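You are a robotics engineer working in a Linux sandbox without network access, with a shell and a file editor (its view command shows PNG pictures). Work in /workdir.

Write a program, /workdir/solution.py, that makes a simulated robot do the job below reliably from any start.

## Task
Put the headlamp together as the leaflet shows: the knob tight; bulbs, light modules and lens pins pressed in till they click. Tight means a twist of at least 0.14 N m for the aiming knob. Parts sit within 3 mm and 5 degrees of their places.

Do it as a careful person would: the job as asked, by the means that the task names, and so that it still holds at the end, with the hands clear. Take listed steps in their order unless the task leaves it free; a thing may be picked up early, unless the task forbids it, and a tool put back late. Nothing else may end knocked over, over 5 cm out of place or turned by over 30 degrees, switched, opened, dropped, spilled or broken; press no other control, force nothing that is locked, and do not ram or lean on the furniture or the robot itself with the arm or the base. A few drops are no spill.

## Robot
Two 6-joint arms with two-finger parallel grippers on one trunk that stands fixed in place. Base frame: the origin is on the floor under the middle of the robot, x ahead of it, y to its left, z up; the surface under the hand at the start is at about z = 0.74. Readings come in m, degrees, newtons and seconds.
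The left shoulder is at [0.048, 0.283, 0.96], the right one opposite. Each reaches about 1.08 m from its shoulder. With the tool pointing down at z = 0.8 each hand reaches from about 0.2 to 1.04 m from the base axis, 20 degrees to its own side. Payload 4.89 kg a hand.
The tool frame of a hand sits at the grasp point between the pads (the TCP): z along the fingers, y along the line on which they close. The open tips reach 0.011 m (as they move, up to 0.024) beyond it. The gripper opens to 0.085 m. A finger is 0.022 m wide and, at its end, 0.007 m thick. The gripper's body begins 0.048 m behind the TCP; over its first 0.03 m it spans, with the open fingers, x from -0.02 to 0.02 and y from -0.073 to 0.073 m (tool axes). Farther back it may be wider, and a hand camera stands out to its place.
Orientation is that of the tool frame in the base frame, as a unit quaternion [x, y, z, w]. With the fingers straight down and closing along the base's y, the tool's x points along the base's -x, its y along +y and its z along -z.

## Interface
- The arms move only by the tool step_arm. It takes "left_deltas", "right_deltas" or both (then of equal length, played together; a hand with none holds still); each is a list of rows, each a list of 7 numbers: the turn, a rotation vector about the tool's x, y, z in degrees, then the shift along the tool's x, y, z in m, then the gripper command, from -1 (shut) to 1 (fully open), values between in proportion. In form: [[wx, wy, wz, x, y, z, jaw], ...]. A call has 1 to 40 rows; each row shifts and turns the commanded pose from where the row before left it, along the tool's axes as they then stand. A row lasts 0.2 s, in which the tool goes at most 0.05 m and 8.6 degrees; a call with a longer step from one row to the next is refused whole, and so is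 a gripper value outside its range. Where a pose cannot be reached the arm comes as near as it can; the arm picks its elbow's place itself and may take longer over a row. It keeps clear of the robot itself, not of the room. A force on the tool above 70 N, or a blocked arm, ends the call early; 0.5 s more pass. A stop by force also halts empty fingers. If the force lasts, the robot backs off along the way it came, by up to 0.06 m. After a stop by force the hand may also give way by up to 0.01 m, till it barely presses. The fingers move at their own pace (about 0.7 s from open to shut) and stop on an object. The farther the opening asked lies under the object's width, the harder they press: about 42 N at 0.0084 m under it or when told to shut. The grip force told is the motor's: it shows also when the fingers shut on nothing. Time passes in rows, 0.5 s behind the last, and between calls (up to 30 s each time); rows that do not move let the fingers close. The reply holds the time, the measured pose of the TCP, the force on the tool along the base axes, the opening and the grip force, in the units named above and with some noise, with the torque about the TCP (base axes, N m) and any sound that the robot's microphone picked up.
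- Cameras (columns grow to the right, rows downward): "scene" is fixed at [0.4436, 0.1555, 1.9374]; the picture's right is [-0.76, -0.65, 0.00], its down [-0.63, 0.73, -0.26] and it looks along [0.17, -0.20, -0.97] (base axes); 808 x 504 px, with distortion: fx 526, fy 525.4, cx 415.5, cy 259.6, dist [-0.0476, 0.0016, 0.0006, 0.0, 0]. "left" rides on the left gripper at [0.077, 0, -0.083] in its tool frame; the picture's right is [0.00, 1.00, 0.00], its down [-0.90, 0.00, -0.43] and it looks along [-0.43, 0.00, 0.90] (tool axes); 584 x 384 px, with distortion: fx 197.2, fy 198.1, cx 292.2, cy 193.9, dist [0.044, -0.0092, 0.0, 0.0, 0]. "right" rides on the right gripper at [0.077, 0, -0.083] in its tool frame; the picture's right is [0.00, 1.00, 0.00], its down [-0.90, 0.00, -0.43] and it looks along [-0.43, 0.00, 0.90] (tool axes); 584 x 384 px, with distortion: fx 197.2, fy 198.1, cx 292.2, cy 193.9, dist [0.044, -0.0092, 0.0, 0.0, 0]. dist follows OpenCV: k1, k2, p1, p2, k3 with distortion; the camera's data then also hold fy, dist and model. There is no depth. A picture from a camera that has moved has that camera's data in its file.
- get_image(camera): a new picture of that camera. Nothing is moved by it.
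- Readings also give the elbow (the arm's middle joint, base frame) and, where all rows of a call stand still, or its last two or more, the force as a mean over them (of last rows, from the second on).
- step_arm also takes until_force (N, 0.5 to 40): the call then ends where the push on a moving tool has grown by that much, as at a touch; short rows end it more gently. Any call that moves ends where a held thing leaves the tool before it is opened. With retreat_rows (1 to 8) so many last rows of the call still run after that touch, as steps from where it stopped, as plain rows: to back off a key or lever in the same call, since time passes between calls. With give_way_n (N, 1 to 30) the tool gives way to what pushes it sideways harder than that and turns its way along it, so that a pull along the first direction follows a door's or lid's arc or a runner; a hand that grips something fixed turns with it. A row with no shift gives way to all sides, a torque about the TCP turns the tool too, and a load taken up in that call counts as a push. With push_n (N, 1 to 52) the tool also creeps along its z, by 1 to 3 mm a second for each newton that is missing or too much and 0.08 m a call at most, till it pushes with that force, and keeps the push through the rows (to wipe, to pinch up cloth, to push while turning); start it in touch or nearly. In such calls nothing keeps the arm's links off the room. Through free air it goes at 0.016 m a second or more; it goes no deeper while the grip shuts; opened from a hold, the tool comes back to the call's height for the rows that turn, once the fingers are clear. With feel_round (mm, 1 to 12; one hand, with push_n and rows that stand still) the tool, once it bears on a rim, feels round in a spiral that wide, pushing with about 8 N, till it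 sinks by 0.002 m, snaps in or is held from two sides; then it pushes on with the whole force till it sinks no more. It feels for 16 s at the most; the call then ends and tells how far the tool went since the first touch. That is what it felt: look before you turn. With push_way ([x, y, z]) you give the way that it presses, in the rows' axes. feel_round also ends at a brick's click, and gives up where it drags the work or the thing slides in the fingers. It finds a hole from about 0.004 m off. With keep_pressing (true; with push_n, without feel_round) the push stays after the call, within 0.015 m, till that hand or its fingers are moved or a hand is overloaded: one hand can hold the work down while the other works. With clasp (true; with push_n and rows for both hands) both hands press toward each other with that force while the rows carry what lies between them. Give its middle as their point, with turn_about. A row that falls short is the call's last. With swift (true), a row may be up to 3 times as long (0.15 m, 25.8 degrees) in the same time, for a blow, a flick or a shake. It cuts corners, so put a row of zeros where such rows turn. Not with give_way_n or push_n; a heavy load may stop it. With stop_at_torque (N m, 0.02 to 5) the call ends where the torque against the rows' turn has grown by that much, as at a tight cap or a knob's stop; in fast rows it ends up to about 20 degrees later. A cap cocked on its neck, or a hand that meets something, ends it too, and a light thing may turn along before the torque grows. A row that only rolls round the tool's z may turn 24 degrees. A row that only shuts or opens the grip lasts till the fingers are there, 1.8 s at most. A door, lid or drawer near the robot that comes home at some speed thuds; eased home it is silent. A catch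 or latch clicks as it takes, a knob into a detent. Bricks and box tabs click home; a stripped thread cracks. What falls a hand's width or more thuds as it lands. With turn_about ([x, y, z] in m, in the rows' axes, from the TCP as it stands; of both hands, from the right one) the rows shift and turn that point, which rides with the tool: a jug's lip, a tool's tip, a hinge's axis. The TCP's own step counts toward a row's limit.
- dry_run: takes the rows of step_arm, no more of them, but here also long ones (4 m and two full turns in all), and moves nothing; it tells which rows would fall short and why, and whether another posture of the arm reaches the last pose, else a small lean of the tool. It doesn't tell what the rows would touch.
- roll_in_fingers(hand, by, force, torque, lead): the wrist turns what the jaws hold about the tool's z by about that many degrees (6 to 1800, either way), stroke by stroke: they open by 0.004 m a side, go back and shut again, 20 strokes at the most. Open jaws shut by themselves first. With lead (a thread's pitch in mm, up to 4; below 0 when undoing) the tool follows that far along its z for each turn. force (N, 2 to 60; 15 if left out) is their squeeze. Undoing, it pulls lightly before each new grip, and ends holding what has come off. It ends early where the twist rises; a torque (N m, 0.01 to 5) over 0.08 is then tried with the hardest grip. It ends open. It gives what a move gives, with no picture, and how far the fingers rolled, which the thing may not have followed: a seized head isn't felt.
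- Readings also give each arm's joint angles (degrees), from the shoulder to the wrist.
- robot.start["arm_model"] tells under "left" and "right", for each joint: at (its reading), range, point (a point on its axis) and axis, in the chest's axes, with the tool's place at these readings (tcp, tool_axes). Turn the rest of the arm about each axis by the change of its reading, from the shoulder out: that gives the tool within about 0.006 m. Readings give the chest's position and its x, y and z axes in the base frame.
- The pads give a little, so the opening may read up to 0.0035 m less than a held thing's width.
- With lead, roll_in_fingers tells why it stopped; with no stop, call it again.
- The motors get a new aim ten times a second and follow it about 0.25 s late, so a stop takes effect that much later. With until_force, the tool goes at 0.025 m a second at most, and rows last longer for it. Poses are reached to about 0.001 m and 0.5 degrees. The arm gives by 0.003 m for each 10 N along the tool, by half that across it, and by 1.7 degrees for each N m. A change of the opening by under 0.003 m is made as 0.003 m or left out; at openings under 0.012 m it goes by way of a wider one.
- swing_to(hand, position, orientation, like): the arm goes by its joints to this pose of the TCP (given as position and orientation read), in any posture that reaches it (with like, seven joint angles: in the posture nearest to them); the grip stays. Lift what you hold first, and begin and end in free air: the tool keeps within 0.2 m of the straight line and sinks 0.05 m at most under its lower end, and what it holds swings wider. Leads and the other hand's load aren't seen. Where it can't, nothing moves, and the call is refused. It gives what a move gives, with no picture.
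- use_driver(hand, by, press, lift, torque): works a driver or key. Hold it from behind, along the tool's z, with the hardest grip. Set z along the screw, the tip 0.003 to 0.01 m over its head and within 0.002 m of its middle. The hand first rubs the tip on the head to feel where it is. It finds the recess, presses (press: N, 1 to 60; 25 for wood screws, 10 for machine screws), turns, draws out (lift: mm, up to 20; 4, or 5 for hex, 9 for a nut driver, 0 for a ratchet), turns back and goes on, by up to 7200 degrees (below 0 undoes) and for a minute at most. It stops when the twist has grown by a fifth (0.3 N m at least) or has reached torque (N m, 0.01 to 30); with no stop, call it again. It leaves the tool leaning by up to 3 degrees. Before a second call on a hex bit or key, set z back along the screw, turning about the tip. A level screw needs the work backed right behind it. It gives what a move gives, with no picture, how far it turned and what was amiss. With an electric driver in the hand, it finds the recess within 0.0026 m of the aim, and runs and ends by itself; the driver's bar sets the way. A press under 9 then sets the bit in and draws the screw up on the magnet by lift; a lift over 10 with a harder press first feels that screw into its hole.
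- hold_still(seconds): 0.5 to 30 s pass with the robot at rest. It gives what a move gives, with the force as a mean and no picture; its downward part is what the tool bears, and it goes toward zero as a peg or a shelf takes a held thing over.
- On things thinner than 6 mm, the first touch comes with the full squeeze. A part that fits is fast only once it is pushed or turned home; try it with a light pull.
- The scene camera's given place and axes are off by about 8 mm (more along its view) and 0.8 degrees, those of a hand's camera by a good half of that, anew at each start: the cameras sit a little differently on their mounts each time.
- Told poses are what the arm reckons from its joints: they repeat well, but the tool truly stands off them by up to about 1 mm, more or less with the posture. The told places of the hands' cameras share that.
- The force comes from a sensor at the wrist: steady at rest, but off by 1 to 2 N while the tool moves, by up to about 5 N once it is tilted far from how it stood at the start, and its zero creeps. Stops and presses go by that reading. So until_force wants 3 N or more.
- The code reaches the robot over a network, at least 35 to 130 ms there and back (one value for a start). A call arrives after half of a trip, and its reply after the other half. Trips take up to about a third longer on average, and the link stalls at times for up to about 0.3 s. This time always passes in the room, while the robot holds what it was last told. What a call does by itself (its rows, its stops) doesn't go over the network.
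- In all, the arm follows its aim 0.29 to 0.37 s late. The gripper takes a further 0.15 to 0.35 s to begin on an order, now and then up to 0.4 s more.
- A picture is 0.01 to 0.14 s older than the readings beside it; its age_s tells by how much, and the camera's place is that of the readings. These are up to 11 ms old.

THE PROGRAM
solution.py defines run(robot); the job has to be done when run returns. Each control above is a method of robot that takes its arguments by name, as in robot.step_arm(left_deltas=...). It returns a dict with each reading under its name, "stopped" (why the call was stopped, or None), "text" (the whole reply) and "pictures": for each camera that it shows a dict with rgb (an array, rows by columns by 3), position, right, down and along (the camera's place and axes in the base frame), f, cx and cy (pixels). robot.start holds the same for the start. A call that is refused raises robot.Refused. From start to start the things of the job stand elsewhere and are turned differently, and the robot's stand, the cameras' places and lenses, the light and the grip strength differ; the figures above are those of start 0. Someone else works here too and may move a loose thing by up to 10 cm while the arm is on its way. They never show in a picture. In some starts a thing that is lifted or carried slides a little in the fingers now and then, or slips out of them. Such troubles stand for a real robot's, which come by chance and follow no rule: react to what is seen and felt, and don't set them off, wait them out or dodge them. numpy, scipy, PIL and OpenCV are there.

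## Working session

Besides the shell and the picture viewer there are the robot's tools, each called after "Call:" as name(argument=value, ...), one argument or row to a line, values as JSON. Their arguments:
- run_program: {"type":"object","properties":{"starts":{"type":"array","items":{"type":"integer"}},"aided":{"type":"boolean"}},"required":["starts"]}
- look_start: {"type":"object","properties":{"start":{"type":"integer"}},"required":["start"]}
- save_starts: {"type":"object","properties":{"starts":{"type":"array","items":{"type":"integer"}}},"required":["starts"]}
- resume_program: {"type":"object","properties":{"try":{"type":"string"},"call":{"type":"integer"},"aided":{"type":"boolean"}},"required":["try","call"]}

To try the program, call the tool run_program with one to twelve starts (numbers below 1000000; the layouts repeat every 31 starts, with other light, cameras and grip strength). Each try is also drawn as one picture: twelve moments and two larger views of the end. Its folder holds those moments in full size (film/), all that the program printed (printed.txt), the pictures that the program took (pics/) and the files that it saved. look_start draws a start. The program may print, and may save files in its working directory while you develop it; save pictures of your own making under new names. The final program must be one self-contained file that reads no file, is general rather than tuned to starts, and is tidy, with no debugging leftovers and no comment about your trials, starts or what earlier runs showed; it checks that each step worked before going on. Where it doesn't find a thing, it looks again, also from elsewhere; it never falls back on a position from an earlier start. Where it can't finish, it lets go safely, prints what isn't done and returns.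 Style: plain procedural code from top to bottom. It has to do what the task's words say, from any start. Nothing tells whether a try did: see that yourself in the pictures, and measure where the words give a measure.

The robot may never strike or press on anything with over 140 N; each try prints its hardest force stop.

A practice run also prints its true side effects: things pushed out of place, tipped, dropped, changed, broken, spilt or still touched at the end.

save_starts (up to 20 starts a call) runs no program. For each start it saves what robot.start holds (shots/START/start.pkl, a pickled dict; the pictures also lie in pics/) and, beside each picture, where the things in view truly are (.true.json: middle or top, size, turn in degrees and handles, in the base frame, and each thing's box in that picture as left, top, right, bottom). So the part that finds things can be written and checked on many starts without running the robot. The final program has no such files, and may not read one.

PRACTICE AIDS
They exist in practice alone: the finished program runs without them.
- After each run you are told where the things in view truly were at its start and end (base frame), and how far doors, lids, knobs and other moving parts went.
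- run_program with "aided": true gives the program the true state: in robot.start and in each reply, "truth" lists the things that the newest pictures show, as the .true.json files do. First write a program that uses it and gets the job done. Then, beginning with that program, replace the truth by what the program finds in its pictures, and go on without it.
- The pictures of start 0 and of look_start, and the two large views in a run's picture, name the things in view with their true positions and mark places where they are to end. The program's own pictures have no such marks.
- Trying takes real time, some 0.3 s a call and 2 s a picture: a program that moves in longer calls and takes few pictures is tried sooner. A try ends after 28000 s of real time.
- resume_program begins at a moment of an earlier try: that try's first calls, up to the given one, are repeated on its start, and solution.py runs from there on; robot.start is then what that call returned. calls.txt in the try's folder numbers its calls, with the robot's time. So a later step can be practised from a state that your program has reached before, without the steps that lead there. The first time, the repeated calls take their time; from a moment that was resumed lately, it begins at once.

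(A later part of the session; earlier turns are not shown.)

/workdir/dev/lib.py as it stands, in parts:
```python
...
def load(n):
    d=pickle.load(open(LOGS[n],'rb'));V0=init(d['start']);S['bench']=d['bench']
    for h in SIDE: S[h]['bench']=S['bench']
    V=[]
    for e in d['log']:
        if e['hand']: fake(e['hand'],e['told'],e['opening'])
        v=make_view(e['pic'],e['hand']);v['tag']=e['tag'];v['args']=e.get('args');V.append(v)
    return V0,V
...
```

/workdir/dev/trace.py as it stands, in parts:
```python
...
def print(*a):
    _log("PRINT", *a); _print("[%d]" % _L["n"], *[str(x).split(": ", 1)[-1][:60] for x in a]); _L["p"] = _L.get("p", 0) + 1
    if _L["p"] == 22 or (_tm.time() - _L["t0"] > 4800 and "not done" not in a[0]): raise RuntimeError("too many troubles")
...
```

```bash
cd /workdir; cat src/50_plan.py
```

```text
# ---------------------------------------------------------------- planning

REGRASP = 2.5  # what putting a part down and taking it again costs, beside the costs of tight or awkward poses
HOVER = {"knob": 7, "projector lens": 3}  # how far over its goal a part is brought: onto its thread, or so that the tips clear a rim


def grasp_family(kind, width, centre, axes, price=0):
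    """Grasps that shut along the axes' y about that point of the part: from all sides, at many depths and offsets."""
    lean, offset, deep = grid(np.r_[-165:181:15, -20, -8, 8, 20], np.arange(-10, 11, 2.5), (1.5, 2.7, 4, 5.5, 7, 9, 12)).T
    R = axes @ turn("y", lean) @ TOOL_DOWN
    G = pose(centre - (R @ np.c_[offset, 0 * offset, tip(width) - deep][..., None])[..., 0], R)
    points = S["skins"][kind][::3] - centre
    points = points[abs(points @ axes[:, 1]) > width / 2 - 1][:2500]
    across = points @ axes[:, 1]
    x, _, z = np.moveaxis(carry(inverse(G).astype(np.float32), (points + centre).astype(np.float32)), -1, 0)
    inset = np.minimum(11 - abs(x), tip(width) - z)
    wider = abs(across) > width / 2 + 0.5
    touching = ~wider & (abs(points @ axes[:, 2]) < 14)
    hold = np.minimum(*(np.clip(inset[:, touching & (across * side > 0)] / 4, 0, 1).mean(1) for side in (1, -1)))
    hold *= (inset[:, wider] < -0.7).all(1)
    keep = hold > 0.13 * hold.max()
    fitting = (price == 0) & ((abs(lean) <= 30) if kind != "knob" else (lean == 0) & (offset == 0))
    cost = price + 4 * (1 - np.sqrt(hold / hold.max())) + (offset / 10) ** 2 * 0.3
    return {"width": width, "poses": G[keep], "cost": cost[keep], "lean": lean[keep], "fitting": fitting[keep]}


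def corner_family(kind, angle):
    """Grasps over two opposite corners of a flat part, for drawing it out of a narrow place."""
    axes = turn("x", angle)
    across = S["skins"][kind] @ axes[:, 1]
    ends = [S["skins"][kind][abs(across - end) < 0.3].mean(0) for end in (across.min(), across.max())]
    return grasp_family(kind, np.ptp(across), np.mean(ends, 0), axes, 3.5)


def plate_family(kind, width, places, spins):
    """Grasps from above with the finger tips about level with the plate's underside."""
    rows = [(x, y, spin, below) for x, y in places for spin in spins for below in (-1.6, -0.8, 0.8, 2.5)]
    x, y, spin, below = np.array(rows).T
    G = pose(np.c_[x, y, PARTS[kind][0][3] - below + tip(width)], turn("z", spin) @ TOOL_DOWN)
    return {"width": width, "poses": G, "cost": 0.3 * (2.5 - below) + abs(y) / 60 * (kind == "mask"), "lean": 0 * x, "fitting": x == x}


def model_grasps():
    flat, edgewise, lengthwise = np.eye(3), turn("z", 90), turn("x", 90)
    bulbs = [(13.4, 8, flat), (18, -5, flat, 0.8), (12, -14, flat, 1.5), (39.7, 0, lengthwise, 3)]
    across = {"white bulb": bulbs, "amber bulb": bulbs,
              "light module": [(26, 14, flat), (14, 14, edgewise), (26, -2, flat, 0.5), (12, -19, flat, 2), (48, 0, lengthwise, 1.5)],
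              "lens pin": [(16, 10.5, flat), (6, -5, flat, 2), (31, 0, lengthwise, 2)],
              "knob": [(26, 3, flat), (20, 0, lengthwise, 1)], "bowl": [(58, 13.5, flat)],
              "amber cover": [(58, 3, flat)], "projector lens": [(58, -6.8, flat), (58, -3.5, flat, 1)]}
    S["grasps"] = {kind: [grasp_family(kind, width, z * UP, *rest) for width, z, *rest in rows] for kind, rows in across.items()}
    S["grasps"]["light module"] += [corner_family("light module", angle) for angle in (-65, -45, -30, 30, 45, 65)]
    S["grasps"]["mask"] = [plate_family("mask", 46.5, [(-35.5, 0)], (90, -90))]
    S["grasps"]["clear lens"] = [plate_family("clear lens", 24, [(x * 80 / 76, y) for x, y in EARS], (0, 180))]


def look_alikes(kind, T):
    """The poses in which the part fills the same room."""
    if kind in ROUND:
        return T @ pose(R=turn("z", np.degrees(np.arctan2(T[2, 1], T[2, 0] + 1e-6)) + np.arange(0, 360, 10)))
    return T @ pose(R=turn("z", [0] if kind == "mask" else [0, 180]))


def workable(y, z):
    """Whether a tool whose y and z axes rise by so much points far enough down and shuts about level."""
    return (z < -0.42) & (abs(y) < 0.36)


def pose_costs(hand, T, width):
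    """How tight or awkward it is to have the hand at each pose and to work the fingers there; infinite where it cannot be."""
    if len(T) > 5000:
        return np.concatenate([pose_costs(hand, part, width) for part in np.array_split(T, len(T) // 4000 + 1)])
    cost = np.full(len(T), np.inf)
    i = np.flatnonzero(workable(T[:, 2, 1], T[:, 2, 2]))
    tight = width - 3 * (width > 50)
    (shut, _), (wide, body) = hand_points(tight), hand_points(width + 7)
    i = i[headroom(T[i], shut[np.isclose(shut[:, 2], tip(tight))], 0) > 0.6]
    i = i[headroom(T[i], wide, 0) > 0.9]
    i = i[headroom(T[i], body, 5) > 3]
    if not len(i):
        return cost
    i = i[(arm_room(hand, T[i]) > 0) & (arm_room(hand, shifted(T[i], 55 * UP)) > 0)]
    joints = joints_for(hand, T[i])[0]
    strain = np.clip(1 - np.minimum(joints - JOINT_LIMITS[0], JOINT_LIMITS[1] - joints) / 20, 0, 1).sum(1)
    strain += np.clip(3 - joints[:, 2] / 10, 0, None)
    crossing = np.maximum(-SIDE[hand] * (S["bench"] @ T[i])[:, 1, 3], 0) / 500
    base = strain + crossing + (1 + T[i, 2, 2]) + 5 * T[i, 2, 1] ** 2 + 12 * tried_in_vain(hand, T[i])
    for margin, price in zip(MARGINS, (5, 2, 0.9, 0.4, 0.1, 0)):
        gap = headroom(T[i], wide, margin)
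        i, base, gap = i[gap > 0.9], base[gap > 0.9], gap[gap > 0.9]
        cost[i] = np.minimum(cost[i], base + price + 0.6 * np.clip(2.2 - gap, 0, None))
    return cost


def holding_costs(hand, kind, T, grasps, width):
    """For each grasp, the least cost of holding the part with it at that pose, and the tool's pose then."""
    alike = look_alikes(kind, T)
    a, g = np.nonzero(workable(alike[:, 2] @ grasps[:, :, 1].T, alike[:, 2] @ grasps[:, :, 2].T))
    cost = np.full((len(alike), len(grasps)), np.inf)
    if len(a):
        cost[a, g] = pose_costs(hand, alike[a] @ grasps[g], width)
    return cost.min(0), alike[cost.argmin(0)] @ grasps


def best_pick(kind, T, targets, failed=()):
    """The cheapest way to take the part from that pose to one of the targets: cost, hand, tool pose, grasp, width, and
    whether that target is the goal."""
    best = (np.inf,)
    for family in S["grasps"][kind]:
        for hand in S["hands"]:
            i = np.flatnonzero(family["fitting"] | any(not target["final"] for target in targets))
            i = i[family["cost"][i] < best[0] - min((target["onward"] for target in targets), default=0)]
            cost, tools = holding_costs(hand, kind, T, family["poses"][i], family["width"])
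            cost += family["cost"][i] + 0.15 * S[hand]["parked"]
            for tried in failed:
                cost += 2.5 * (angle_of(tools[:, :3, :3] @ tried[:3, :3].T) < 12)
            for target in targets:
                so_far = cost + target["onward"]
                if target["final"]:
                    so_far += np.where(family["fitting"][i], abs(family["lean"][i]) / 5, np.inf)
                usable = np.flatnonzero(so_far < best[0])
                total = so_far[usable] + holding_costs(hand, kind, target["pose"], family["poses"][i[usable]], family["width"])[0]
                if total.min(initial=np.inf) < best[0]:
                    k = usable[total.argmin()]
                    best = (total.min(), hand, tools[k], family["poses"][i[k]], family["width"], target["final"])
    return best


def choose_spots(x, y, z, worth, apart):
    """The worthiest place that both arms reach well, and one more for each arm; all well apart."""
    points, worth = np.stack([x, y, z], -1)[worth > -np.inf].astype(float), worth[worth > -np.inf]
    above = pose(points + 50 * UP, TOOL_DOWN)
    reached = [(arm_room(hand, above) > 0) & (joints_for(hand, above)[0][:, 2] > 45) for hand in S["hands"]]
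    worth = worth + 0.4 * sum(reached) - np.hypot(*points[:, :2].T) / 600
    spots = []
    for usable in [np.all(reached, 0)] + reached:
        for spot in spots:
            usable = usable & (np.linalg.norm(points - spot, axis=1) > apart)
        if usable.any():
            spots.append(points[usable][worth[usable].argmax()])
    return spots


def free_spots(kind, rests, yaws):
    """Poses for putting a small part down on open, level ground."""
    x, y = np.mgrid[:MAP_SIZE[0]:5, :MAP_SIZE[1]:5] + MAP_CORNER[:, None, None]
    heights = S["heights"][MARGINS.index(3), ::5, ::5]
    board = (heights == LEFT_BOARD[0][4]) & (x < -75)
    table = (heights == 0) & (x > TABLE[0] + 10) & (x < 150) & (abs(y) < TABLE[3] - 10)
    room = np.maximum(*(cv2.erode(ground.astype(np.uint8), np.ones((19, 19), np.uint8)) for ground in (board, table)))
    worth = np.where(room, 2 * cv2.blur((board | table).astype(np.float32), (37, 37)), -np.inf)
    return [resting(kind, pose(p, turn("z", yaw) @ R)) for p in choose_spots(x, y, heights, worth, 130) for R in rests for yaw in yaws]


def plate_spots(kind):
    """Poses in which a plate lies level and well borne, clear of the small things and of the holders that are still needed."""
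    x, y = np.mgrid[:MAP_SIZE[0]:5, :MAP_SIZE[1]:5] + MAP_CORNER[:, None, None]
    heights = np.ascontiguousarray(S["heights"][0, ::5, ::5])
    near = S["heights"][MARGINS.index(5), ::5, ::5]
    barred = (S["taken"][::5, ::5] > (kind == "mask")) | (near > 55) | (abs(y) > TABLE[3]) | (x < TABLE[0] - 25) | (x > 190)
    barred |= (abs(x + 180) < 70) & (abs(y + 300) < 125)
    if any(thing["kind"] in BULBS and not thing["done"] for thing in S["things"]):
        barred |= (abs(x + 60) < 40) & (abs(y - 290) < 100)
    clearance = cv2.distanceTransform((S["taken"][::5, ::5] < 2).astype(np.uint8), cv2.DIST_L2, 3) * 5
    poses = []
    for yaw in (0, 90):
        a, b = np.roll((12, 24) if kind == "mask" else (18, 26), yaw // 90)
        under = np.ones((2 * a + 1, 2 * b + 1), np.uint8)
        top = cv2.dilate(np.ascontiguousarray(near), under)
        fine = cv2.dilate(barred.astype(np.uint8), under) == 0
        for i, j in grid([-1, 1], [-1, 1]):
            quarter = (np.arange(-a, a + 1)[:, None] * i > 3) & (np.arange(-b, b + 1) * j > 3)
            fine &= cv2.dilate(heights, quarter.astype(np.uint8)) > top - 1.5
        worth = np.where(fine, np.minimum(cv2.erode(clearance, under), 60) / 20 - (top > 30), -np.inf)
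        spots = choose_spots(x, y, top + 2.5 - PARTS[kind][0][3], worth, 90)
        poses += [pose(p, turn("z", yaw + half)) for p in spots for half in (0, 180)]
    return poses


def target(T, onward, final=False):
    return {"pose": T, "onward": onward, "final": final}


def upright_poses(kind):
    if kind not in CLICKING:
        return plate_spots(kind) if kind in PLATES else free_spots(kind, RESTS[kind][:1], [0])
    return [pose(p) for p in HOLDERS[kind] if height_at(np.array(p), 14) == read_map(S["fixed heights"][0], np.array(p))]


def lying_poses(kind):
    sides = {"bowl": RESTS["bowl"][1:2], "knob": RESTS["knob"][1:2]}.get(kind, RESTS[kind][:kind in CLICKING])
    return free_spots(kind, sides, range(0, 360, 45))


def plan(thing, goal, leave_out=()):
    """How to take the thing and where it may go next: to its goal, upright, on its side, or as it lies but in the open.

    Without a goal it is only put out of the way.
    """
    kind, T = thing["kind"], thing["pose"]
    map_room([thing, *leave_out])
    stages = [upright_poses, lying_poses, lambda kind: free_spots(kind, [T[:3, :3]] * (kind not in PLATES), range(0, 360, 90))]
    if goal is None:
        targets = [target(P, 2 * stage) for stage, poses in enumerate(stages[kind in CLICKING:]) for P in poses(kind)
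                   if np.linalg.norm(P[:3, 3] - T[:3, 3]) > 60]
        return best_pick(kind, T, targets, thing["failed"]), targets
    targets = [target(shifted(goal, HOVER.get(kind, 0) * UP), 0, final=True)]
    best, ahead = best_pick(kind, T, targets, thing["failed"]), list(targets)
    for poses, enough in zip(stages, (4.5, 7.5, 14)):
        if best[0] > enough:
            further = [target(P, best_pick(kind, P, ahead)[0] + REGRASP) for P in poses(kind) if np.linalg.norm(P - T) > 15]
            further = sorted((t for t in further if t["onward"] < np.inf), key=lambda t: t["onward"])
            targets, ahead = targets + further, ahead + further[:1 if len(ahead) == 1 else 4]
            best = best_pick(kind, T, targets, thing["failed"])
    return best, targets


def lying_on(thing):
    """A loose thing that lies over this one, or None."""
    points = carry(thing["pose"], S["hulls"][thing["kind"]] * 0.85)
    for other in S["things"]:
        if other is not thing and other["pose"] is not None and not other["done"] and other["last"][2] > thing["last"][2] + 3:
            above = carry(inverse(other["pose"]), points[:, None] + np.arange(2, 40, 3)[:, None] * UP)
            if (depth(PARTS[other["kind"]], above) < 0).any():
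                return other
    return None


def tips_on(point):
    """Tool poses that set the shut finger tips on a point from above, and their costs."""
    yaw, lean, x, y = grid(np.arange(0, 360, 15), (0, -20, 20, -40, 40), (-6, 0, 6), (-4, 0, 4)).T
    R = turn("z", yaw) @ TOOL_DOWN @ turn("y", lean)
    contact = np.c_[np.where(lean, -11 * np.sign(lean), x), y, 0 * x + tip(0)]
    return pose(point - (R @ contact[..., None])[..., 0], R), abs(x) / 8 + abs(y) / 4 + abs(lean) / 12


def taking_costs(thing, shifts):
    """About what it costs to get the fingers round the thing after each shift."""
    costs = np.full(len(shifts), np.inf)
    for family in S["grasps"][thing["kind"]]:
        tools = look_alikes(thing["kind"], thing["pose"])[:, None] @ family["poses"][::5]
        a, g = np.nonzero(workable(tools[..., 2, 1] * 3, tools[..., 2, 2]))
        moved = shifted(tools[a, g], shifts[:, None]).reshape(-1, 4, 4)
        for hand in S["hands"]:
            cost = pose_costs(hand, moved, family["width"]).reshape(len(shifts), -1) + family["cost"][::5][g]
            costs = np.minimum(costs, cost.min(1, initial=np.inf))
    return costs


def plan_drag(thing, leave_out=()):
    """How to draw a small thing under the shut finger tips to where it is easier to take: hand, tool pose, shift; or None."""
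    map_room([thing, *leave_out])
    points = carry(thing["pose"], S["skins"][thing["kind"]])
    hull = carry(thing["pose"], S["hulls"][thing["kind"]] * 0.9)
    level = points[:, 2] - 100 * (height_at(points, 3) > points[:, 2])
    tools, costs = tips_on(points[level > level.max() - 0.7].mean(0))
    rooms = np.array([arm_room(hand, tools) - 30 * S[hand]["parked"] for hand in S["hands"]])
    costs = np.where(rooms.max(0) > 0, costs, np.inf)
    blocked = (S["heights"][0] > points[:, 2].min() + 4) | (S["heights"][0] < 0)
    clearance = cv2.distanceTransform(1 - blocked.astype(np.uint8), cv2.DIST_L2, 3)
    options = []
    for way in turn("z", np.arange(0, 360, 22.5))[:, :, 0]:
        open_way = costs.copy()
        for length in range(0, 121, 5):
            moved = hull + length * way
            i = np.flatnonzero(np.isfinite(open_way))
            open_way[i[headroom(shifted(tools[i], length * way), np.concatenate(hand_points(0)), 1) < 1]] = np.inf
            if ((ground_at(moved) > np.maximum(moved[:, 2], ground_at(hull)) + 1).any() or height_at(moved.mean(0) + 15 * way) < 0
                    or open_way.min() == np.inf):
                break
            if length in (10, 15, 20, 30, 40, 55, 70, 90, 120):
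                options.append((open_way.min() + length / 40 - min(read_map(clearance, moved).min(), 24) / 8, open_way.argmin(), length * way))
    taking = taking_costs(thing, np.array([np.zeros(3)] + [option[2] for option in options]))
    totals = [(cost + option[0], *option[1:]) for cost, option in zip(taking[1:], options) if cost < taking[0] - 1.5]
    if not totals:
        return None
    _, i, shift = min(totals, key=lambda total: total[0])
    return S["hands"][rooms[:, i].argmax()], tools[i], shift


def next_move(thing, goal, levels=3):
    """The thing to move next, with its pick and targets: this one, or one that is in its way. No targets: it is to be dragged."""
    blockers, best = [lying_on(thing)], (np.inf,)
    if blockers[0] is None:
        best, targets = plan(thing, goal)
        if best[0] < 14:
            return thing, best, targets
        draggable = thing["kind"] not in PLATES and thing["drags"] < 4
        drag = draggable and plan_drag(thing)
        if drag:
            return thing, drag, None
        others = [other for other in S["things"] if other is not thing and other["pose"] is not None and not other["done"]]
        gaps = [depth(PARTS[other["kind"]], carry(inverse(other["pose"]), thing["last"])) for other in others]
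        near = [others[i] for i in np.argsort(gaps)[:3] if gaps[i] < 70]
        blockers = [other for other in near if plan(thing, goal, [other])[0][0] < min(best[0] - 3, 18)]
        if best[0] == np.inf:
            blockers += [other for other in near if draggable and plan_drag(thing, [other])] + near
    for blocker in blockers[:4 * (levels > 0)]:
        if not blocker["fresh"]:
            look_closely(blocker)
        if blocker["pose"] is None:
            return next_move(thing, goal, levels - 1)
        if blocker["moves"] < 4:
            with contextlib.suppress(Trouble):
                return next_move(blocker, None, levels - 1)
    if best[0] == np.inf:
        raise Trouble(f"the {thing['kind']} cannot be taken where it lies")
    return thing, best, targets
```

```bash
cd /workdir; ls runs | tail -8; grep -n -i "projector" runs/023_start74/trace.txt | cut -c1-220 | head -40
```

```text
022_start53
022_start56
023_start45
023_start52
023_start57
023_start64
023_start73
023_start74
54:        projector lens#11 [-152.4  125.9   22.6] t10 y4 s0.70 <err [-0.6 -0.2  1.6] tilt 7>
923: 547 1149.6 1527 > do_step projector lens [17. 74. 71.]
928: 551 1154.3 1532  > review projector lens#11 [-152.4  125.9   22.6] t10 y4 s0.70 <err [-0.6 -0.2  1.6] tilt 7>
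929: 551 1154.3 1532  < review projector lens#11 [-152.   125.2   22.3] t0 y3 s0.71 <err [-0.3 -0.8  1.3] tilt 7>
930: 551 1154.3 1532  > next_move projector lens#11 [-152.   125.2   22.3] t0 y3 s0.71 <err [-0.3 -0.8  1.3] tilt 7>
931: 551 1154.3 1532  < next_move projector lens cost 0.8 left g[-5.  -0.  11.2] lean -0.0 w58 tool [-150.6  130.1   33.5] t180 y74; targets [0]
932: 551 1154.3 1532  > pick projector lens#11 [-152.   125.2   22.3] t0 y3 s0.71 <err [-0.3 -0.8  1.3] tilt 7>
945: 561 1169.8 1547  < pick projector lens#11 [-152.   125.3   22.1] t0 y3 s0.71 <err [ -0.3  -0.8 -10.9] tilt 7>
969: 574 1189.3 1569   < inspect True projector lens#11 [17. 74. 71.] t0 y0 s0.71 <err [-0.3 -0.2 -2. ] tilt 4>
970: 574 1189.3 1569  < put True projector lens#11 [17. 74. 71.] t0 y0 s0.71 <err [-0.3 -0.2 -2. ] tilt 4>
```

```bash
cd /workdir; cat src/45_look.py; cat dev/trace.py | head -120
```

```text
# ---------------------------------------------------------------- looking

def take_view(hand):
    view = make_view(S["robot"].get_image(camera=hand)["pictures"][hand], hand)
    add_features(view)
    return view


def viewpoint(hand, target, distance, yaws, earlier):
    """The tool pose from which to see the target: near one of the yaws, unhidden, and away from the earlier views."""
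    options = grid(np.arange(-180, 180, 15), (0, -20, 20, -35), (0, -25, 25), (0, 40, 90))
    R = turn("z", options[:, 0]) @ TOOL_DOWN @ turn("y", options[:, 1]) @ turn("x", options[:, 2])
    aim = carry(CAMERA_MOUNT, unit(np.array([0, -0.33, 1])) * (distance + options[:, 3:]))
    T = pose(target - (R @ aim[..., None])[..., 0], R)
    sight = unit((T @ CAMERA_MOUNT)[:, :3, 3] - target)
    cost = abs((options[:, :1] - yaws + 180) % 360 - 180).min(1) / 70 + abs(options[:, 1:]) @ [1 / 25, 1 / 15, 1 / 40]
    for view in earlier:
        apart = np.degrees(np.arccos(np.clip(sight @ unit(eye_of(view)[:3, 3] - target), -1, 1)))
        cost += 6 * np.clip(1 - apart / 40, 0, 1)
    rays = (target + grid([-10, 10], [-10, 10], [0]))[:, None] + sight[:, None, None] * np.arange(10, 90, 8)[:, None]
    cost += 8 * (rays[..., 2] < read_map(S["fixed heights"][0], rays)).any(2).mean(1)
    cost += SIDE[hand] * -carry(S["bench"], target)[1] / 300 + 0.7 * S[hand]["parked"]
    cost[(arm_room(hand, T) < 10) | tried_in_vain(hand, T) | (lift_needed(T, FULLY_OPEN, np.zeros((0, 3)), 16) > 0)] = np.inf
    return cost.min(), hand, T[cost.argmin()]


def look(hands, target, distance, yaws=None, earlier=()):
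    """Takes a view of the target with the handier of the hands. Gives a list of that view, empty where none can be had."""
    map_room()
    options = []
    for hand in hands:
        x = tool(hand)[:3, 0]
        options.append(viewpoint(hand, np.array(target, float), distance, yaws or [np.degrees(np.arctan2(-x[1], -x[0]))], earlier))
    cost, hand, T = min(options, key=lambda option: option[0])
    if cost == np.inf:
        return []
    travel(hand, T, FULLY_OPEN)
    return [take_view(hand)]


def survey(shift, distance):
    """Views of the whole table, taken from right to left."""
    targets = ([((-170, y + shift, 0), [0]) for y in range(-400, 401, 200)]
               + [((70, y + shift, 0), [90, -90]) for y in range(-425, 426, 170)])
    return [view for target, yaws in sorted(targets, key=lambda t: t[0][1]) for view in look(S["hands"], target, distance, yaws)]


def in_view(thing, views):
    """The share of the thing's upper side that the best of the views should show."""
    points = carry(thing["pose"], S["hulls"][thing["kind"]])
    points = points[points[:, 2] >= np.median(points[:, 2]) - 0.5]
    return max((in_sight(view, points).mean() for view in views if sharpness(view, thing["last"]) > 0.4), default=0)


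def forget(thing):
    """Takes it as a mistake that the thing was seen where it was."""
    S["mistakes"].append((thing["kind"], thing["last"]))
    thing.update(pose=None, failed=[])


def review(views, wanted):
    """Brings what is known of the loose things around the wanted one up to date."""
    centre = wanted["last"]
    if wanted["pose"] is None and wanted["dropped"] is not None:
        map_room()
        falls = -np.arange(0, 50, 2)[:, None] * UP
        T = shifted(wanted["dropped"], falls[agreement(wanted["kind"], wanted["dropped"], views, falls).argmax()])
        score, T = refine(wanted["kind"], T, views)
        wanted.update(pose=T if score > CLEAR else None, dropped=None)
    for thing in S["things"]:
        if thing["pose"] is None or thing["done"] or thing["hand"] or np.linalg.norm(thing["last"] - centre) > 210:
            continue
        kind, T = thing["kind"], thing["pose"]
        map_room([thing])
        if thing is wanted:
            yaws = np.degrees(np.arctan2(T[1, 0], T[0, 0])) + (np.array([0, 180]) if kind in PLATES else np.arange(0, 360, 20))
            score, fitted = max(refine(kind, T, views), match(kind, T[:3, 3] * [1, 1, 0], yaws, views), key=lambda fit: fit[0])
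            if score > LIKELY:
                thing.update(pose=fitted, last=fitted[:3, 3], score=score, views=views, fresh=True)
            else:
                forget(thing)
        elif in_view(thing, views) > 0.7 and refine(kind, T, best_views(views, thing["last"], 12) or views)[0] < 0.15:
            thing["pose"] = None
    if any(thing["pose"] is None and np.linalg.norm(thing["last"] - centre) < 210 for thing in S["things"] if not thing["hand"]):
        far = 280 if wanted["kind"] in PLATES else 170
        search(views, (max(centre[0] - far, -290), centre[0] + far, centre[1] - far, centre[1] + far))


def look_closely(thing):
    """Looks at the thing, or at where it was, from two sides."""
    distance = 230 if thing["kind"] in PLATES or thing["pose"] is None else 165
    target = thing["last"] if thing["pose"] is not None else thing["last"] * [1, 1, 0] + (ground_at(thing["last"]) + 10) * UP
    views = look(S["hands"], target, distance)
    views += look([view["hand"] for view in views] or S["hands"], target, distance, earlier=views)
    review(views, thing)


def find(kind):
    """A loose part of this kind, freshly seen, or None. Where none is known it looks where one was last, then everywhere."""
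    parts = [thing for thing in S["things"] if thing["kind"] == kind and not thing["done"]]
    rounds = [(0, 250), (70, 200), (-70, 220)]
    looked = []
    for _ in range(16):
        known = [thing for thing in parts if thing["pose"] is not None]
        lost = [thing for thing in parts if abs(thing["last"]).max() < 700 and not any(thing is other for other in looked)]
        if known:
            thing = min(known, key=lambda t: (t["failures"] // 2, -t["moves"], t["pose"][2, 2] < 0.9, -t["score"]))
            if not thing["fresh"]:
                look_closely(thing)
            if thing["pose"] is not None and thing["fresh"]:
                return thing
        elif lost:
            looked.append(lost[0])
            look_closely(lost[0])
        elif rounds:
            S["mistakes"] *= len(rounds) > 1
            search(survey(*rounds.pop(0)), WHOLE_TABLE)
        else:
            break
    return None


def get_to_know_bench():
    """Finds the bench, calibrates both hand cameras on it, and finds the leaflet and the parts."""
    first = [make_view(picture, name if name in SIDE else None) for name, picture in S["robot"].start["pictures"].items()]
    find_bench(first)
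    map_fixtures(leaflet_known=True)
    map_room()
    overview = [view for view in first if not view["hand"]]
    add_features(overview[0])
    score, leaflet = find_leaflet(overview, pose([270, 0, 136]), (60, 240, 18), 0.6)
    reach = (28, 30, 4) if score > 0.3 else (60, 240, 18)
    map_fixtures(leaflet_known=False)
    views = survey(0, 250)
    if find_bench(views) < 0.25:
        raise Stuck("the housing and the boards are not to be found")
    for hand in sorted(SIDE, key=lambda hand: S[hand]["parked"]):
        for yaw in (90, -90):
            views += look([hand], (0, 0, 40), 170, [yaw])
    misfit = {hand: calibrate(hand, first + views, tries) for hand, tries in (("right", 8), ("left", 8), ("right", 2))}
    S["hands"] = [hand for hand in SIDE if sum(view["hand"] == hand for view in views) > 2 and misfit[hand] < 0.58]
    if not S["hands"]:
        raise Stuck("the pictures of the fixtures do not fit together")
    views = [view for view in views if view["hand"] in S["hands"]]
    map_fixtures(leaflet_known=True)
    map_room()
    for view in views:
        add_features(view)
    closer, T = find_leaflet(views, leaflet if score > 0.3 else pose([270, 0, 136]), reach, 0.1)
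    if max(score, closer) > 0.3:
        S["things"].append(new_thing("leaflet") | {"pose": T if closer > 0.15 else leaflet, "done": True})
    else:
        map_fixtures(leaflet_known=False)
    search(views, WHOLE_TABLE)




# ---- practice tracing
import pickle as _pk, time as _tm, base64 as _b64, traceback as _tb, sys as _sys
np.set_printoptions(precision=1, suppress=True, linewidth=200)
_L = {"n": 0, "f": None, "views": {}, "snaps": [], "truth": [], "d": 0, "t0": _tm.time()}
_NAMES = {'headlamp mask': 'mask', 'polished headlamp lens': 'clear lens', 'reflector bowl': 'bowl', 'running light module': 'light module'}
def _log(*a):
    if _L["f"] is None: _L["f"] = open("trace.txt", "w")
    _L["f"].write("%4d %6.1f %4d " % (_L["n"], S["reply"].get("time_s", 0), _tm.time() - _L["t0"]) + " " * _L["d"] + " ".join(str(x) for x in a) + "\n"); _L["f"].flush()
def _ps(T):
    if T is None: return "None"
    return "%s t%.0f y%.0f" % (T[:3, 3], np.degrees(np.arccos(np.clip(T[2, 2], -1, 1))), np.degrees(np.arctan2(T[1, 2], T[0, 2]) if abs(T[2, 2]) < .98 else np.arctan2(T[1, 0], T[0, 0])))
def _tr(kind, T, hand="right"):
    c = [(carry(inverse(S[hand]["bench"]), np.array(t["centre"]) * 1000.), t) for t in _L["truth"] if _NAMES.get(t["name"], t["name"]) == kind]
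    if not c or T is None: return ""
    p, t = min(c, key=lambda c: np.linalg.norm(c[0] - T[:3, 3]))
    return "<err %s tilt %s>" % (T[:3, 3] - p, t.get("tilt"))
def _th(t):
    return "%s#%d %s s%.2f %s" % (t["kind"], [i for i, o in enumerate(S["things"]) if o is t][0], _ps(t["pose"]), t["score"], _tr(t["kind"], t["pose"]))
def _light(x):
    if isinstance(x, dict):
        if "smooth" in x and "K" in x: return ("VIEW", x.get("id"))
        for i, t in enumerate(S["things"]):
            if x is t: return ("THING", i)
        return {k: _light(v) for k, v in x.items()}
    if isinstance(x, (list, tuple)): return type(x)(_light(v) for v in x)
    return x
def _snap(name, args):
    st = {k: _light(S[k]) for k in ("bench", "left", "right", "mistakes", "hands", "leaflet known") if k in S}
    st["things"] = [{k: _light(v) for k, v in t.items() if "stamp" not in k} for t in S["things"]]
    st["reply"] = {k: v for k, v in S["reply"].items() if k not in ("pictures", "arm_model")}
    _L["snaps"].append(_pk.dumps(dict(n=_L["n"], name=name, args=_light(args), state=st, truth=_L["truth"])))
def _save():
    _pk.dump(dict(views=_L["views"], snaps=_L["snaps"]), open("snaps.pkl", "wb"))
_act = act
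def act(control, **a):
    _L["n"] += 1
    try: r = _act(control, **a)
    except Trouble as e:
        _log("REFUSED", control, e); raise
    if r.get("truth"): _L["truth"] = r["truth"]
    hand = a.get("hand") or ("left" if "left_deltas" in a else "right")
    opts = {k: (len(v) if "deltas" in k else v) for k, v in a.items() if k not in ("push_way", "hand")}
    T = tool(hand) if "bench" in S[hand] else pose()
    extra = [l for l in r["text"].split("\n") if any(w in l for w in ("heard", "felt", "sank", "short", "rolled")) and "stopped" not in l]
    _log(".", hand[0], *opts.values() if len(opts) == 1 else [opts], "->", T[:3, 3], "lean %.1f" % np.degrees(np.arccos(min(1, -T[2, 2]))), "w%.1f" % opening(hand), "F", np.array(r[hand + "_contact_force"]), (r["stopped"] or "")[:230], *extra)
    return r
_mv = make_view
def make_view(picture, hand):
    v = _mv(picture, hand); v["id"] = (_L["n"], hand)
    _L["views"][v["id"]] = dict(pic={k: x for k, x in picture.items() if k != "rgb"}, reply={k: x for k, x in S["reply"].items() if hand and k.startswith(hand)})
    return v
class _Robot:
    def __init__(s, r): s.r = r
    def __getattr__(s, k): return getattr(s.r, k)
    def get_image(s, **a):
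        _L["n"] += 1; r = s.r.get_image(**a)
        if r.get("truth"): _L["truth"] = r["truth"]
        _log("* picture", a["camera"]); return r
def _wrap(name, before=None, after=None, snap=True):
    if name not in globals(): return
    f = globals()[name]
    def g(*a, **k):
        if snap: _snap(name, a)
        _log(">", name, before(*a, **k) if before else ""); _L["d"] += 1
        try: r = f(*a, **k)
        except Trouble as e:
            _L["d"] -= 1; _log("!", name, e); raise
        _L["d"] -= 1
        if after: _log("<", name, after(r, *a))
        return r
    globals()[name] = g
_gr = lambda G: "g%s lean %.1f" % (G[:3, 3], np.degrees(np.arctan2(-G[0, 2], -G[2, 2])) if abs(G[1, 2]) < abs(G[0, 2]) else np.degrees(np.arctan2(-G[1, 2], -G[2, 2])))
_wrap("calibrate", lambda h, v, t: h, lambda r, h, v, t: "%.2f %s" % (r, S[h]["errors"]))
_wrap("search", lambda v, w: "%d views %s" % (len(v), np.array(w)), lambda r, v, w: "".join("\n        " + _th(t) for t in S["things"] if not t["done"] and not t["hand"] and (t["pose"] is None or w == WHOLE_TABLE)))
_wrap("review", lambda v, t: _th(t), lambda r, v, t: _th(t))
_wrap("do_step", lambda k, g, *a: "%s %s" % (k, g[:3, 3]), lambda r, *a: _save())
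_wrap("next_move", lambda t, *a: _th(t), lambda r, *a: "DRAG %s %s %s" % (r[1][0], _ps(r[1][1]), r[1][2]) if r[2] is None else "%s cost %.1f %s %s w%s tool %s; targets %s" % (r[0]["kind"], r[1][0], r[1][1], _gr(r[1][3]), r[1][4], _ps(r[1][2]), np.array([t["onward"] for t in r[2]])))
_wrap("pick", lambda t, *a: _th(t), lambda r, t, *a: _th(t))
_wrap("check_grasp", lambda t, *a: _gr(t["grasp"]), lambda r, t, *a: "%s %s" % (_gr(t["grasp"]), _tr(t["kind"], tool(t["hand"]) @ inverse(t["grasp"]), t["hand"])))
_wrap("best_place", None, lambda r, *a: "%s final %s tool %s" % (_ps(r[0]["pose"]), r[0]["final"], _ps(r[1])))
_wrap("put", None, lambda r, t, *a: "%s %s" % (r, _th(t)))
_wrap("descend", lambda h, g, *a, **k: g[:3, 3], lambda r, *a: "%s %.1f" % r, snap=False)
_wrap("inspect", None, lambda r, t, *a: "%s %s" % (r, _th(t)))
_wrap("set_down"); _wrap("press_on_top"); _wrap("drag"); _wrap("survey")
_sv = survey
def survey(*a):
    _L["s"] = _L.get("s", 0) + 1
    if _L["s"] > 7: raise RuntimeError("too many surveys")
    return _sv(*a)
_wrap("finish")
_print = print
def print(*a):
    _log("PRINT", *a); _print("[%d]" % _L["n"], *[str(x).split(": ", 1)[-1][:60] for x in a]); _L["p"] = _L.get("p", 0) + 1
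    if _L["p"] == 22 or (_tm.time() - _L["t0"] > 4800 and "not done" not in a[0]): raise RuntimeError("too many troubles")
_run = run
def run(robot):
    try:
        if _RESUME:
            st = _pk.loads(_b64.b64decode(_RESUME)); _L["n"] = st["n"]
            def resumed():
                S.update({k: v for k, v in st["state"].items() if k != "reply"})
                for t in S["things"]: t["views"] = []
                map_fixtures(True); map_room()
            globals()["get_to_know_bench"] = resumed
            del STEPS[:sum(t["done"] and t["kind"] != "leaflet" for t in st["state"]["things"])]
        if _STEPS: del STEPS[_STEPS:]
        _run(_Robot(robot))
    except Exception:
        _log(_tb.format_exc()); _print(_tb.format_exc()[-300:])
    finally:
        _save(); _print("calls", _L["n"], "real", int(_tm.time() - _L["t0"]))
```

```bash
cd /workdir; sed -n 932,972p runs/023_start74/trace.txt | cut -c1-260; for r in runs/02[0-3]_*; do [ -f $r/trace.txt ] && awk -v r=$r '/> do_step projector/{f=1} /> do_step amber cover/{f=0} f&&/< descend/{l=$0} f&&/< inspect/{print r, l; print "     ", $0}' $r/trace.txt | cut -c1-200; done
```

```text
 551 1154.3 1532  > pick projector lens#11 [-152.   125.2   22.3] t0 y3 s0.71 <err [-0.3 -0.8  1.3] tilt 7>
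 552 1158.0 1535   . l 11 -> [-150.1  129.8   75.2] lean 0.6 w72.7 F [0.4 0.6 0.6] 
 553 1158.0 1535   * picture left
 554 1159.0 1536   . l 1 -> [-150.2  129.5   75.2] lean 0.1 w72.7 F [0.2 0.3 0.4] 
 555 1159.8 1537   . l 1 -> [-150.9  130.2   75. ] lean 0.1 w72.7 F [0.6 0.  0.4] 
 555 1159.8 1537   > descend [-150.6  130.1   33.2]
 556 1163.5 1540    . l {'left_deltas': 15, 'until_force': 4.5} -> [-150.2  129.8   32.4] lean 0.1 w72.7 F [0.6 0.4 0.9] 
 556 1163.5 1540   < descend False -0.9
 557 1164.4 1540   . l 1 -> [-150.2  130.    33.4] lean 0.6 w72.7 F [0.9 0.7 0.3] 
 558 1165.3 1541   . l 1 -> [-150.1  129.9   33.4] lean 0.5 w72.7 F [0.4 0.4 0. ] 
 559 1166.2 1542   . l 1 -> [-151.1  130.5   33.5] lean 0.1 w72.7 F [0.6 0.5 0.6] 
 560 1168.3 1544   . l 1 -> [-151.   130.6   33.7] lean 0.1 w58.1 F [0.5 0.8 2.8] 
 561 1169.8 1547   . l {'left_deltas': 4, 'until_force': 25} -> [-150.8  130.2   45.3] lean 0.1 w58.1 F [ 0.4  0.1 -0.6] 
 561 1169.8 1547  < pick projector lens#11 [-152.   125.3   22.1] t0 y3 s0.71 <err [ -0.3  -0.8 -10.9] tilt 7>
 561 1169.8 1547  > put 
 561 1169.8 1547   > best_place 
 561 1169.8 1547   < best_place [17. 74. 74.] t0 y0 final True tool [13.2 70.8 85.2] t180 y-140
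 562 1171.3 1549   . l 4 -> [-151.   130.1   74.1] lean 0.1 w58.1 F [ 0.3  0.5 -0.7] 
 563 1176.2 1554   . l 21 -> [ 13.1  70.2 107.7] lean 0.2 w58.1 F [0.5 0.3 0.1] 
 564 1177.1 1555   . l 1 -> [ 12.8  71.7 105.7] lean 0.5 w58.1 F [ 0.2 -0.3 -0.4] 
 564 1177.1 1555   > check_grasp g[-5.  -0.  11.2] lean -0.0
 565 1177.1 1556    * picture left
 565 1177.1 1556   < check_grasp g[-4.2  0.1 11.3] lean 1.7 <err [-0.6  0.2  1.6] tilt 8>
 565 1177.1 1556   > best_place 
 565 1177.1 1556   < best_place [17. 74. 74.] t0 y0 final True tool [13.7 71.4 85.3] t178 y-140
 566 1178.2 1557   . l 1 -> [ 14.   71.  105.4] lean 1.8 w58.1 F [ 0.5  0.3 -0.4] 
 567 1179.0 1558   . l 1 -> [ 13.9  71.1 105.9] lean 1.8 w58.1 F [ 0.1 -0.1 -0.2] 
 567 1179.0 1558   > descend [13.7 71.4 85.3]
 568 1182.4 1562    . l {'left_deltas': 14, 'until_force': 4.5} -> [13.7 71.5 85.7] lean 1.8 w58.1 F [0.5 0.2 1.3] stopped in row 14 (left hand): the force on the tool changed by as much as was asked; the commanded pose now lies on the row's line, as far along
 568 1182.4 1562   < descend True 0.4
 569 1183.7 1564   . l 1 -> [13.7 71.5 85.7] lean 1.8 w65.5 F [0.6 0.2 0.8] 
 570 1185.5 1565   . l 6 -> [ 13.1  71.6 130.3] lean 1.8 w65.5 F [ 0.8 -0.3  0.5] 
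 570 1185.5 1565   > inspect 
 571 1187.1 1566    . l 4 -> [ 57.3 113.4 151.4] lean 0.0 w85.2 F [0.6 0.1 0.5] 
 572 1187.1 1567    * picture left
 573 1189.3 1569    . l 7 -> [ 16.7  74.1 169.5] lean 34.9 w85.2 F [-0.4  0.7  0.5] 
 574 1189.3 1569    * picture left
 574 1189.3 1569   < inspect True projector lens#11 [17. 74. 71.] t0 y0 s0.71 <err [-0.3 -0.2 -2. ] tilt 4>
 574 1189.3 1569  < put True projector lens#11 [17. 74. 71.] t0 y0 s0.71 <err [-0.3 -0.2 -2. ] tilt 4>
 574 1189.3 1569 < do_step None
 574 1189.3 1569 > do_step amber cover [ 17.  -74.   65.5]
runs/020_start3  546 1145.4 1242   < descend True 0.0
       552 1152.2 1249   < inspect True projector lens#11 [17. 74. 71.] t0 y0 s0.82 <err [ 1.2  0.7 -0. ] tilt 0>
runs/020_start9  593 1330.3 1457   < descend True 0.6
       599 1337.7 1465   < inspect True projector lens#11 [17. 74. 71.] t0 y0 s0.75 <err [ 0.4 -1.   0. ] tilt 0>
runs/021_start10  528 1172.7 1410   < descend True 0.7
       534 1179.7 1417   < inspect True projector lens#11 [17. 74. 71.] t0 y0 s0.91 <err [ 0.  -0.1 -0. ] tilt 0>
runs/021_start16  651 1362.2 1600   < descend True 0.6
       657 1369.2 1608   < inspect True projector lens#11 [17. 74. 71.] t0 y0 s0.84 <err [-0.4 -0.7 -0. ] tilt 0>
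runs/021_start18  605 1460.5 1771   < descend True 0.4
       611 1467.8 1780   < inspect True projector lens#11 [17. 74. 71.] t0 y0 s0.91 <err [ 0.  -0.7 -0. ] tilt 0>
runs/021_start19  577 1203.6 1405   < descend True 0.4
       583 1210.8 1413   < inspect True projector lens#11 [17. 74. 71.] t0 y0 s0.80 <err [ 0.3  0.4 -0.3] tilt 0>
runs/021_start22  762 1545.7 1838   < descend True 1.1
       768 1552.6 1846   < inspect True projector lens#11 [17. 74. 71.] t0 y0 s0.81 <err [ 0.   0.7 -0.8] tilt 0>
runs/022_start33  585 1455.5 1758   < descend True -2.5
       591 1463.3 1766   < inspect True projector lens#11 [17. 74. 71.] t0 y0 s0.89 <err [ 0.8  0.4 -0. ] tilt 0>
runs/022_start35  660 1571.0 1813   < descend True -0.5
       666 1578.4 1821   < inspect True projector lens#11 [17. 74. 71.] t0 y0 s0.68 <err [-0.9 -0.3 -0. ] tilt 0>
runs/022_start43  597 1272.0 1616   < descend True -1.3
       603 1278.9 1624   < inspect True projector lens#11 [17. 74. 71.] t0 y0 s0.73 <err [ 0.1 -0.2  0. ] tilt 0>
runs/022_start53  635 1380.7 1689   < descend True -1.9
       641 1387.5 1696   < inspect True projector lens#11 [17. 74. 71.] t0 y0 s0.79 <err [-0.7 -0.4 -0.4] tilt 0>
runs/022_start56  672 1514.0 1848   < descend True -2.1
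       678 1521.7 1857   < inspect True projector lens#11 [17. 74. 71.] t0 y0 s0.87 <err [0.7 1.2 0. ] tilt 0>
runs/023_start45  490 1133.0 1321   < descend False -2.4
       496 1140.1 1329   < inspect True projector lens#11 [17. 74. 71.] t0 y0 s0.87 <err [ 0.2 -0.1 -0. ] tilt 0>
runs/023_start52  579 1290.7 1705   < descend False -2.3
       585 1297.7 1712   < inspect True projector lens#11 [17. 74. 71.] t0 y0 s0.77 <err [-1.   1.1 -0. ] tilt 0>
runs/023_start57  557 1169.5 1371   < descend True -1.3
       563 1176.7 1378   < inspect True projector lens#11 [17. 74. 71.] t0 y0 s0.68 <err [ 0.9 -0.1 -0. ] tilt 0>
runs/023_start64  507 1151.5 1475   < descend False -2.3
       513 1159.7 1483   < inspect True projector lens#11 [17. 74. 71.] t0 y0 s0.88 <err [-0.1 -0.6  0. ] tilt 0>
runs/023_start73  585 1234.0 1583   < descend True -2.3
       591 1240.8 1590   < inspect True projector lens#11 [17. 74. 71.] t0 y0 s0.71 <err [-0.1  0.1  0. ] tilt 0>
runs/023_start74  568 1182.4 1562   < descend True 0.4
       574 1189.3 1569   < inspect True projector lens#11 [17. 74. 71.] t0 y0 s0.71 <err [-0.3 -0.2 -2. ] tilt 4>
```

```bash
cd /workdir; cat dev/rep.py | head -50; python3 - <<'E'
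import pickle
d=pickle.load(open('runs/023_start74/snaps.pkl','rb'))
for b in d['snaps']:
    s=pickle.loads(b)
    if s['n'] in (570,574,600,640) or b is d['snaps'][-1]:
        print(s['n'],s['name'],[(t['name'][:9],[round(x*1000,1) for x in t['centre']],t.get('tilt')) for t in s['truth'] if 'bowl' in t['name'] or 'proj' in t['name'] or 'cover' in t['name']])
E
```

```text
exec(open('/workdir/dev/lib.py').read())
_R={}
def run(name):
    d=glob.glob('/workdir/runs/%s*'%name)[0];x=pickle.load(open(d+'/snaps.pkl','rb'));_R.clear();_R.update(dir=d,views=x['views'],snaps=[pickle.loads(b) for b in x['snaps']],cache={})
    fs=[f for f in sorted(glob.glob(d+'/pics/*.png'),key=lambda f:int(f.split('/')[-1].split('_')[0])) if '/000_' not in f];ids=sorted(k for k in _R['views'] if k[0])
    _R['files']=dict(zip(ids,fs) if ids[0][0]<12 else zip(ids[::-1],fs[::-1]))|{k:'%s/pics/000_%s.png'%(d,k[1] or 'scene') for k in _R['views'] if not k[0]}
    if 'skins' not in S or 'grasps' not in S:
        S['things']=[];prep();model_grasps()
    return _R['snaps']
def getview(i):
    if isinstance(i,int): i=[k for k in _R['views'] if k[0]==i][0]
    if i not in _R['cache']:
        m=_R['views'][i];keep=S.get('reply');S['reply']=m['reply']
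        v=make_view(m['pic']|{'rgb':cv2.imread(_R['files'][i])[:,:,::-1]},i[1]);v['id']=i;S['reply']=keep
        add_features(v);_R['cache'][i]=v
    return _R['cache'][i]
def _heavy(x):
    if isinstance(x,tuple) and len(x)==2 and isinstance(x[0],str) and x[0]=='VIEW': return getview(x[1]) if x[1] in _R['views'] else None
    if isinstance(x,tuple) and len(x)==2 and isinstance(x[0],str) and x[0]=='THING': return S['things'][x[1]]
    if isinstance(x,dict): return {k:_heavy(v) for k,v in x.items()}
    if isinstance(x,(list,tuple)): return type(x)(_heavy(v) for v in x)
    return x
def at(n,name=None,k=0):
    import copy
    s=copy.deepcopy([s for s in _R['snaps'] if s['n']==n and name in(None,s['name'])][k]);S.update(s['state']);_R['truth']=s['truth']
    for h in SIDE: S[h].setdefault('unreached',[])
    map_fixtures(True);map_room()
    for t in S['things']: t['views']=[v for v in _heavy(t['views']) if v is not None]
    return _heavy(s['args'])
def tru(hand='right'): return [(NAMES.get(t['name'],t['name']),carry(inverse(S[hand]['bench']),np.array(t['centre'])*1000.),t.get('tilt')) for t in _R['truth']]
def show(ims,cols=None,sc=1): mont(ims,'/workdir/view/a.png',cols or len(ims),sc)
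def thingcrop(v,kind,T,half=None,size=240,g=1.0):
    half=half or (150 if kind in PLATES else 45 if kind in COVERS+('bowl',) else 30)
    return np.vstack([crop(v,T[:3,3],half,size,g=g),crop(v,T[:3,3],half,size,PARTS[kind],T,g=g)])
570 inspect [('reflector', [772.0, -4.0, 786.0], 0), ('reflector', [772.0, 144.0, 786.0], 0), ('reflector', [772.0, 70.0, 786.0], 0), ('projector', [772.0, 144.0, 813.0], 4), ('amber cov', [510.0, 328.0, 748.0], 0)]
574 do_step [('reflector', [772.0, -4.0, 786.0], 0), ('reflector', [772.0, 144.0, 786.0], 0), ('reflector', [772.0, 70.0, 786.0], 0), ('projector', [772.0, 144.0, 813.0], 4), ('amber cov', [510.0, 328.0, 748.0], 0)]
876 finish [('reflector', [772.0, -4.0, 786.0], 0), ('reflector', [772.0, 144.0, 786.0], 0), ('reflector', [772.0, 70.0, 786.0], 0), ('projector', [772.0, 144.0, 813.0], 4), ('amber cov', [772.0, -4.0, 805.0], 0)]
```

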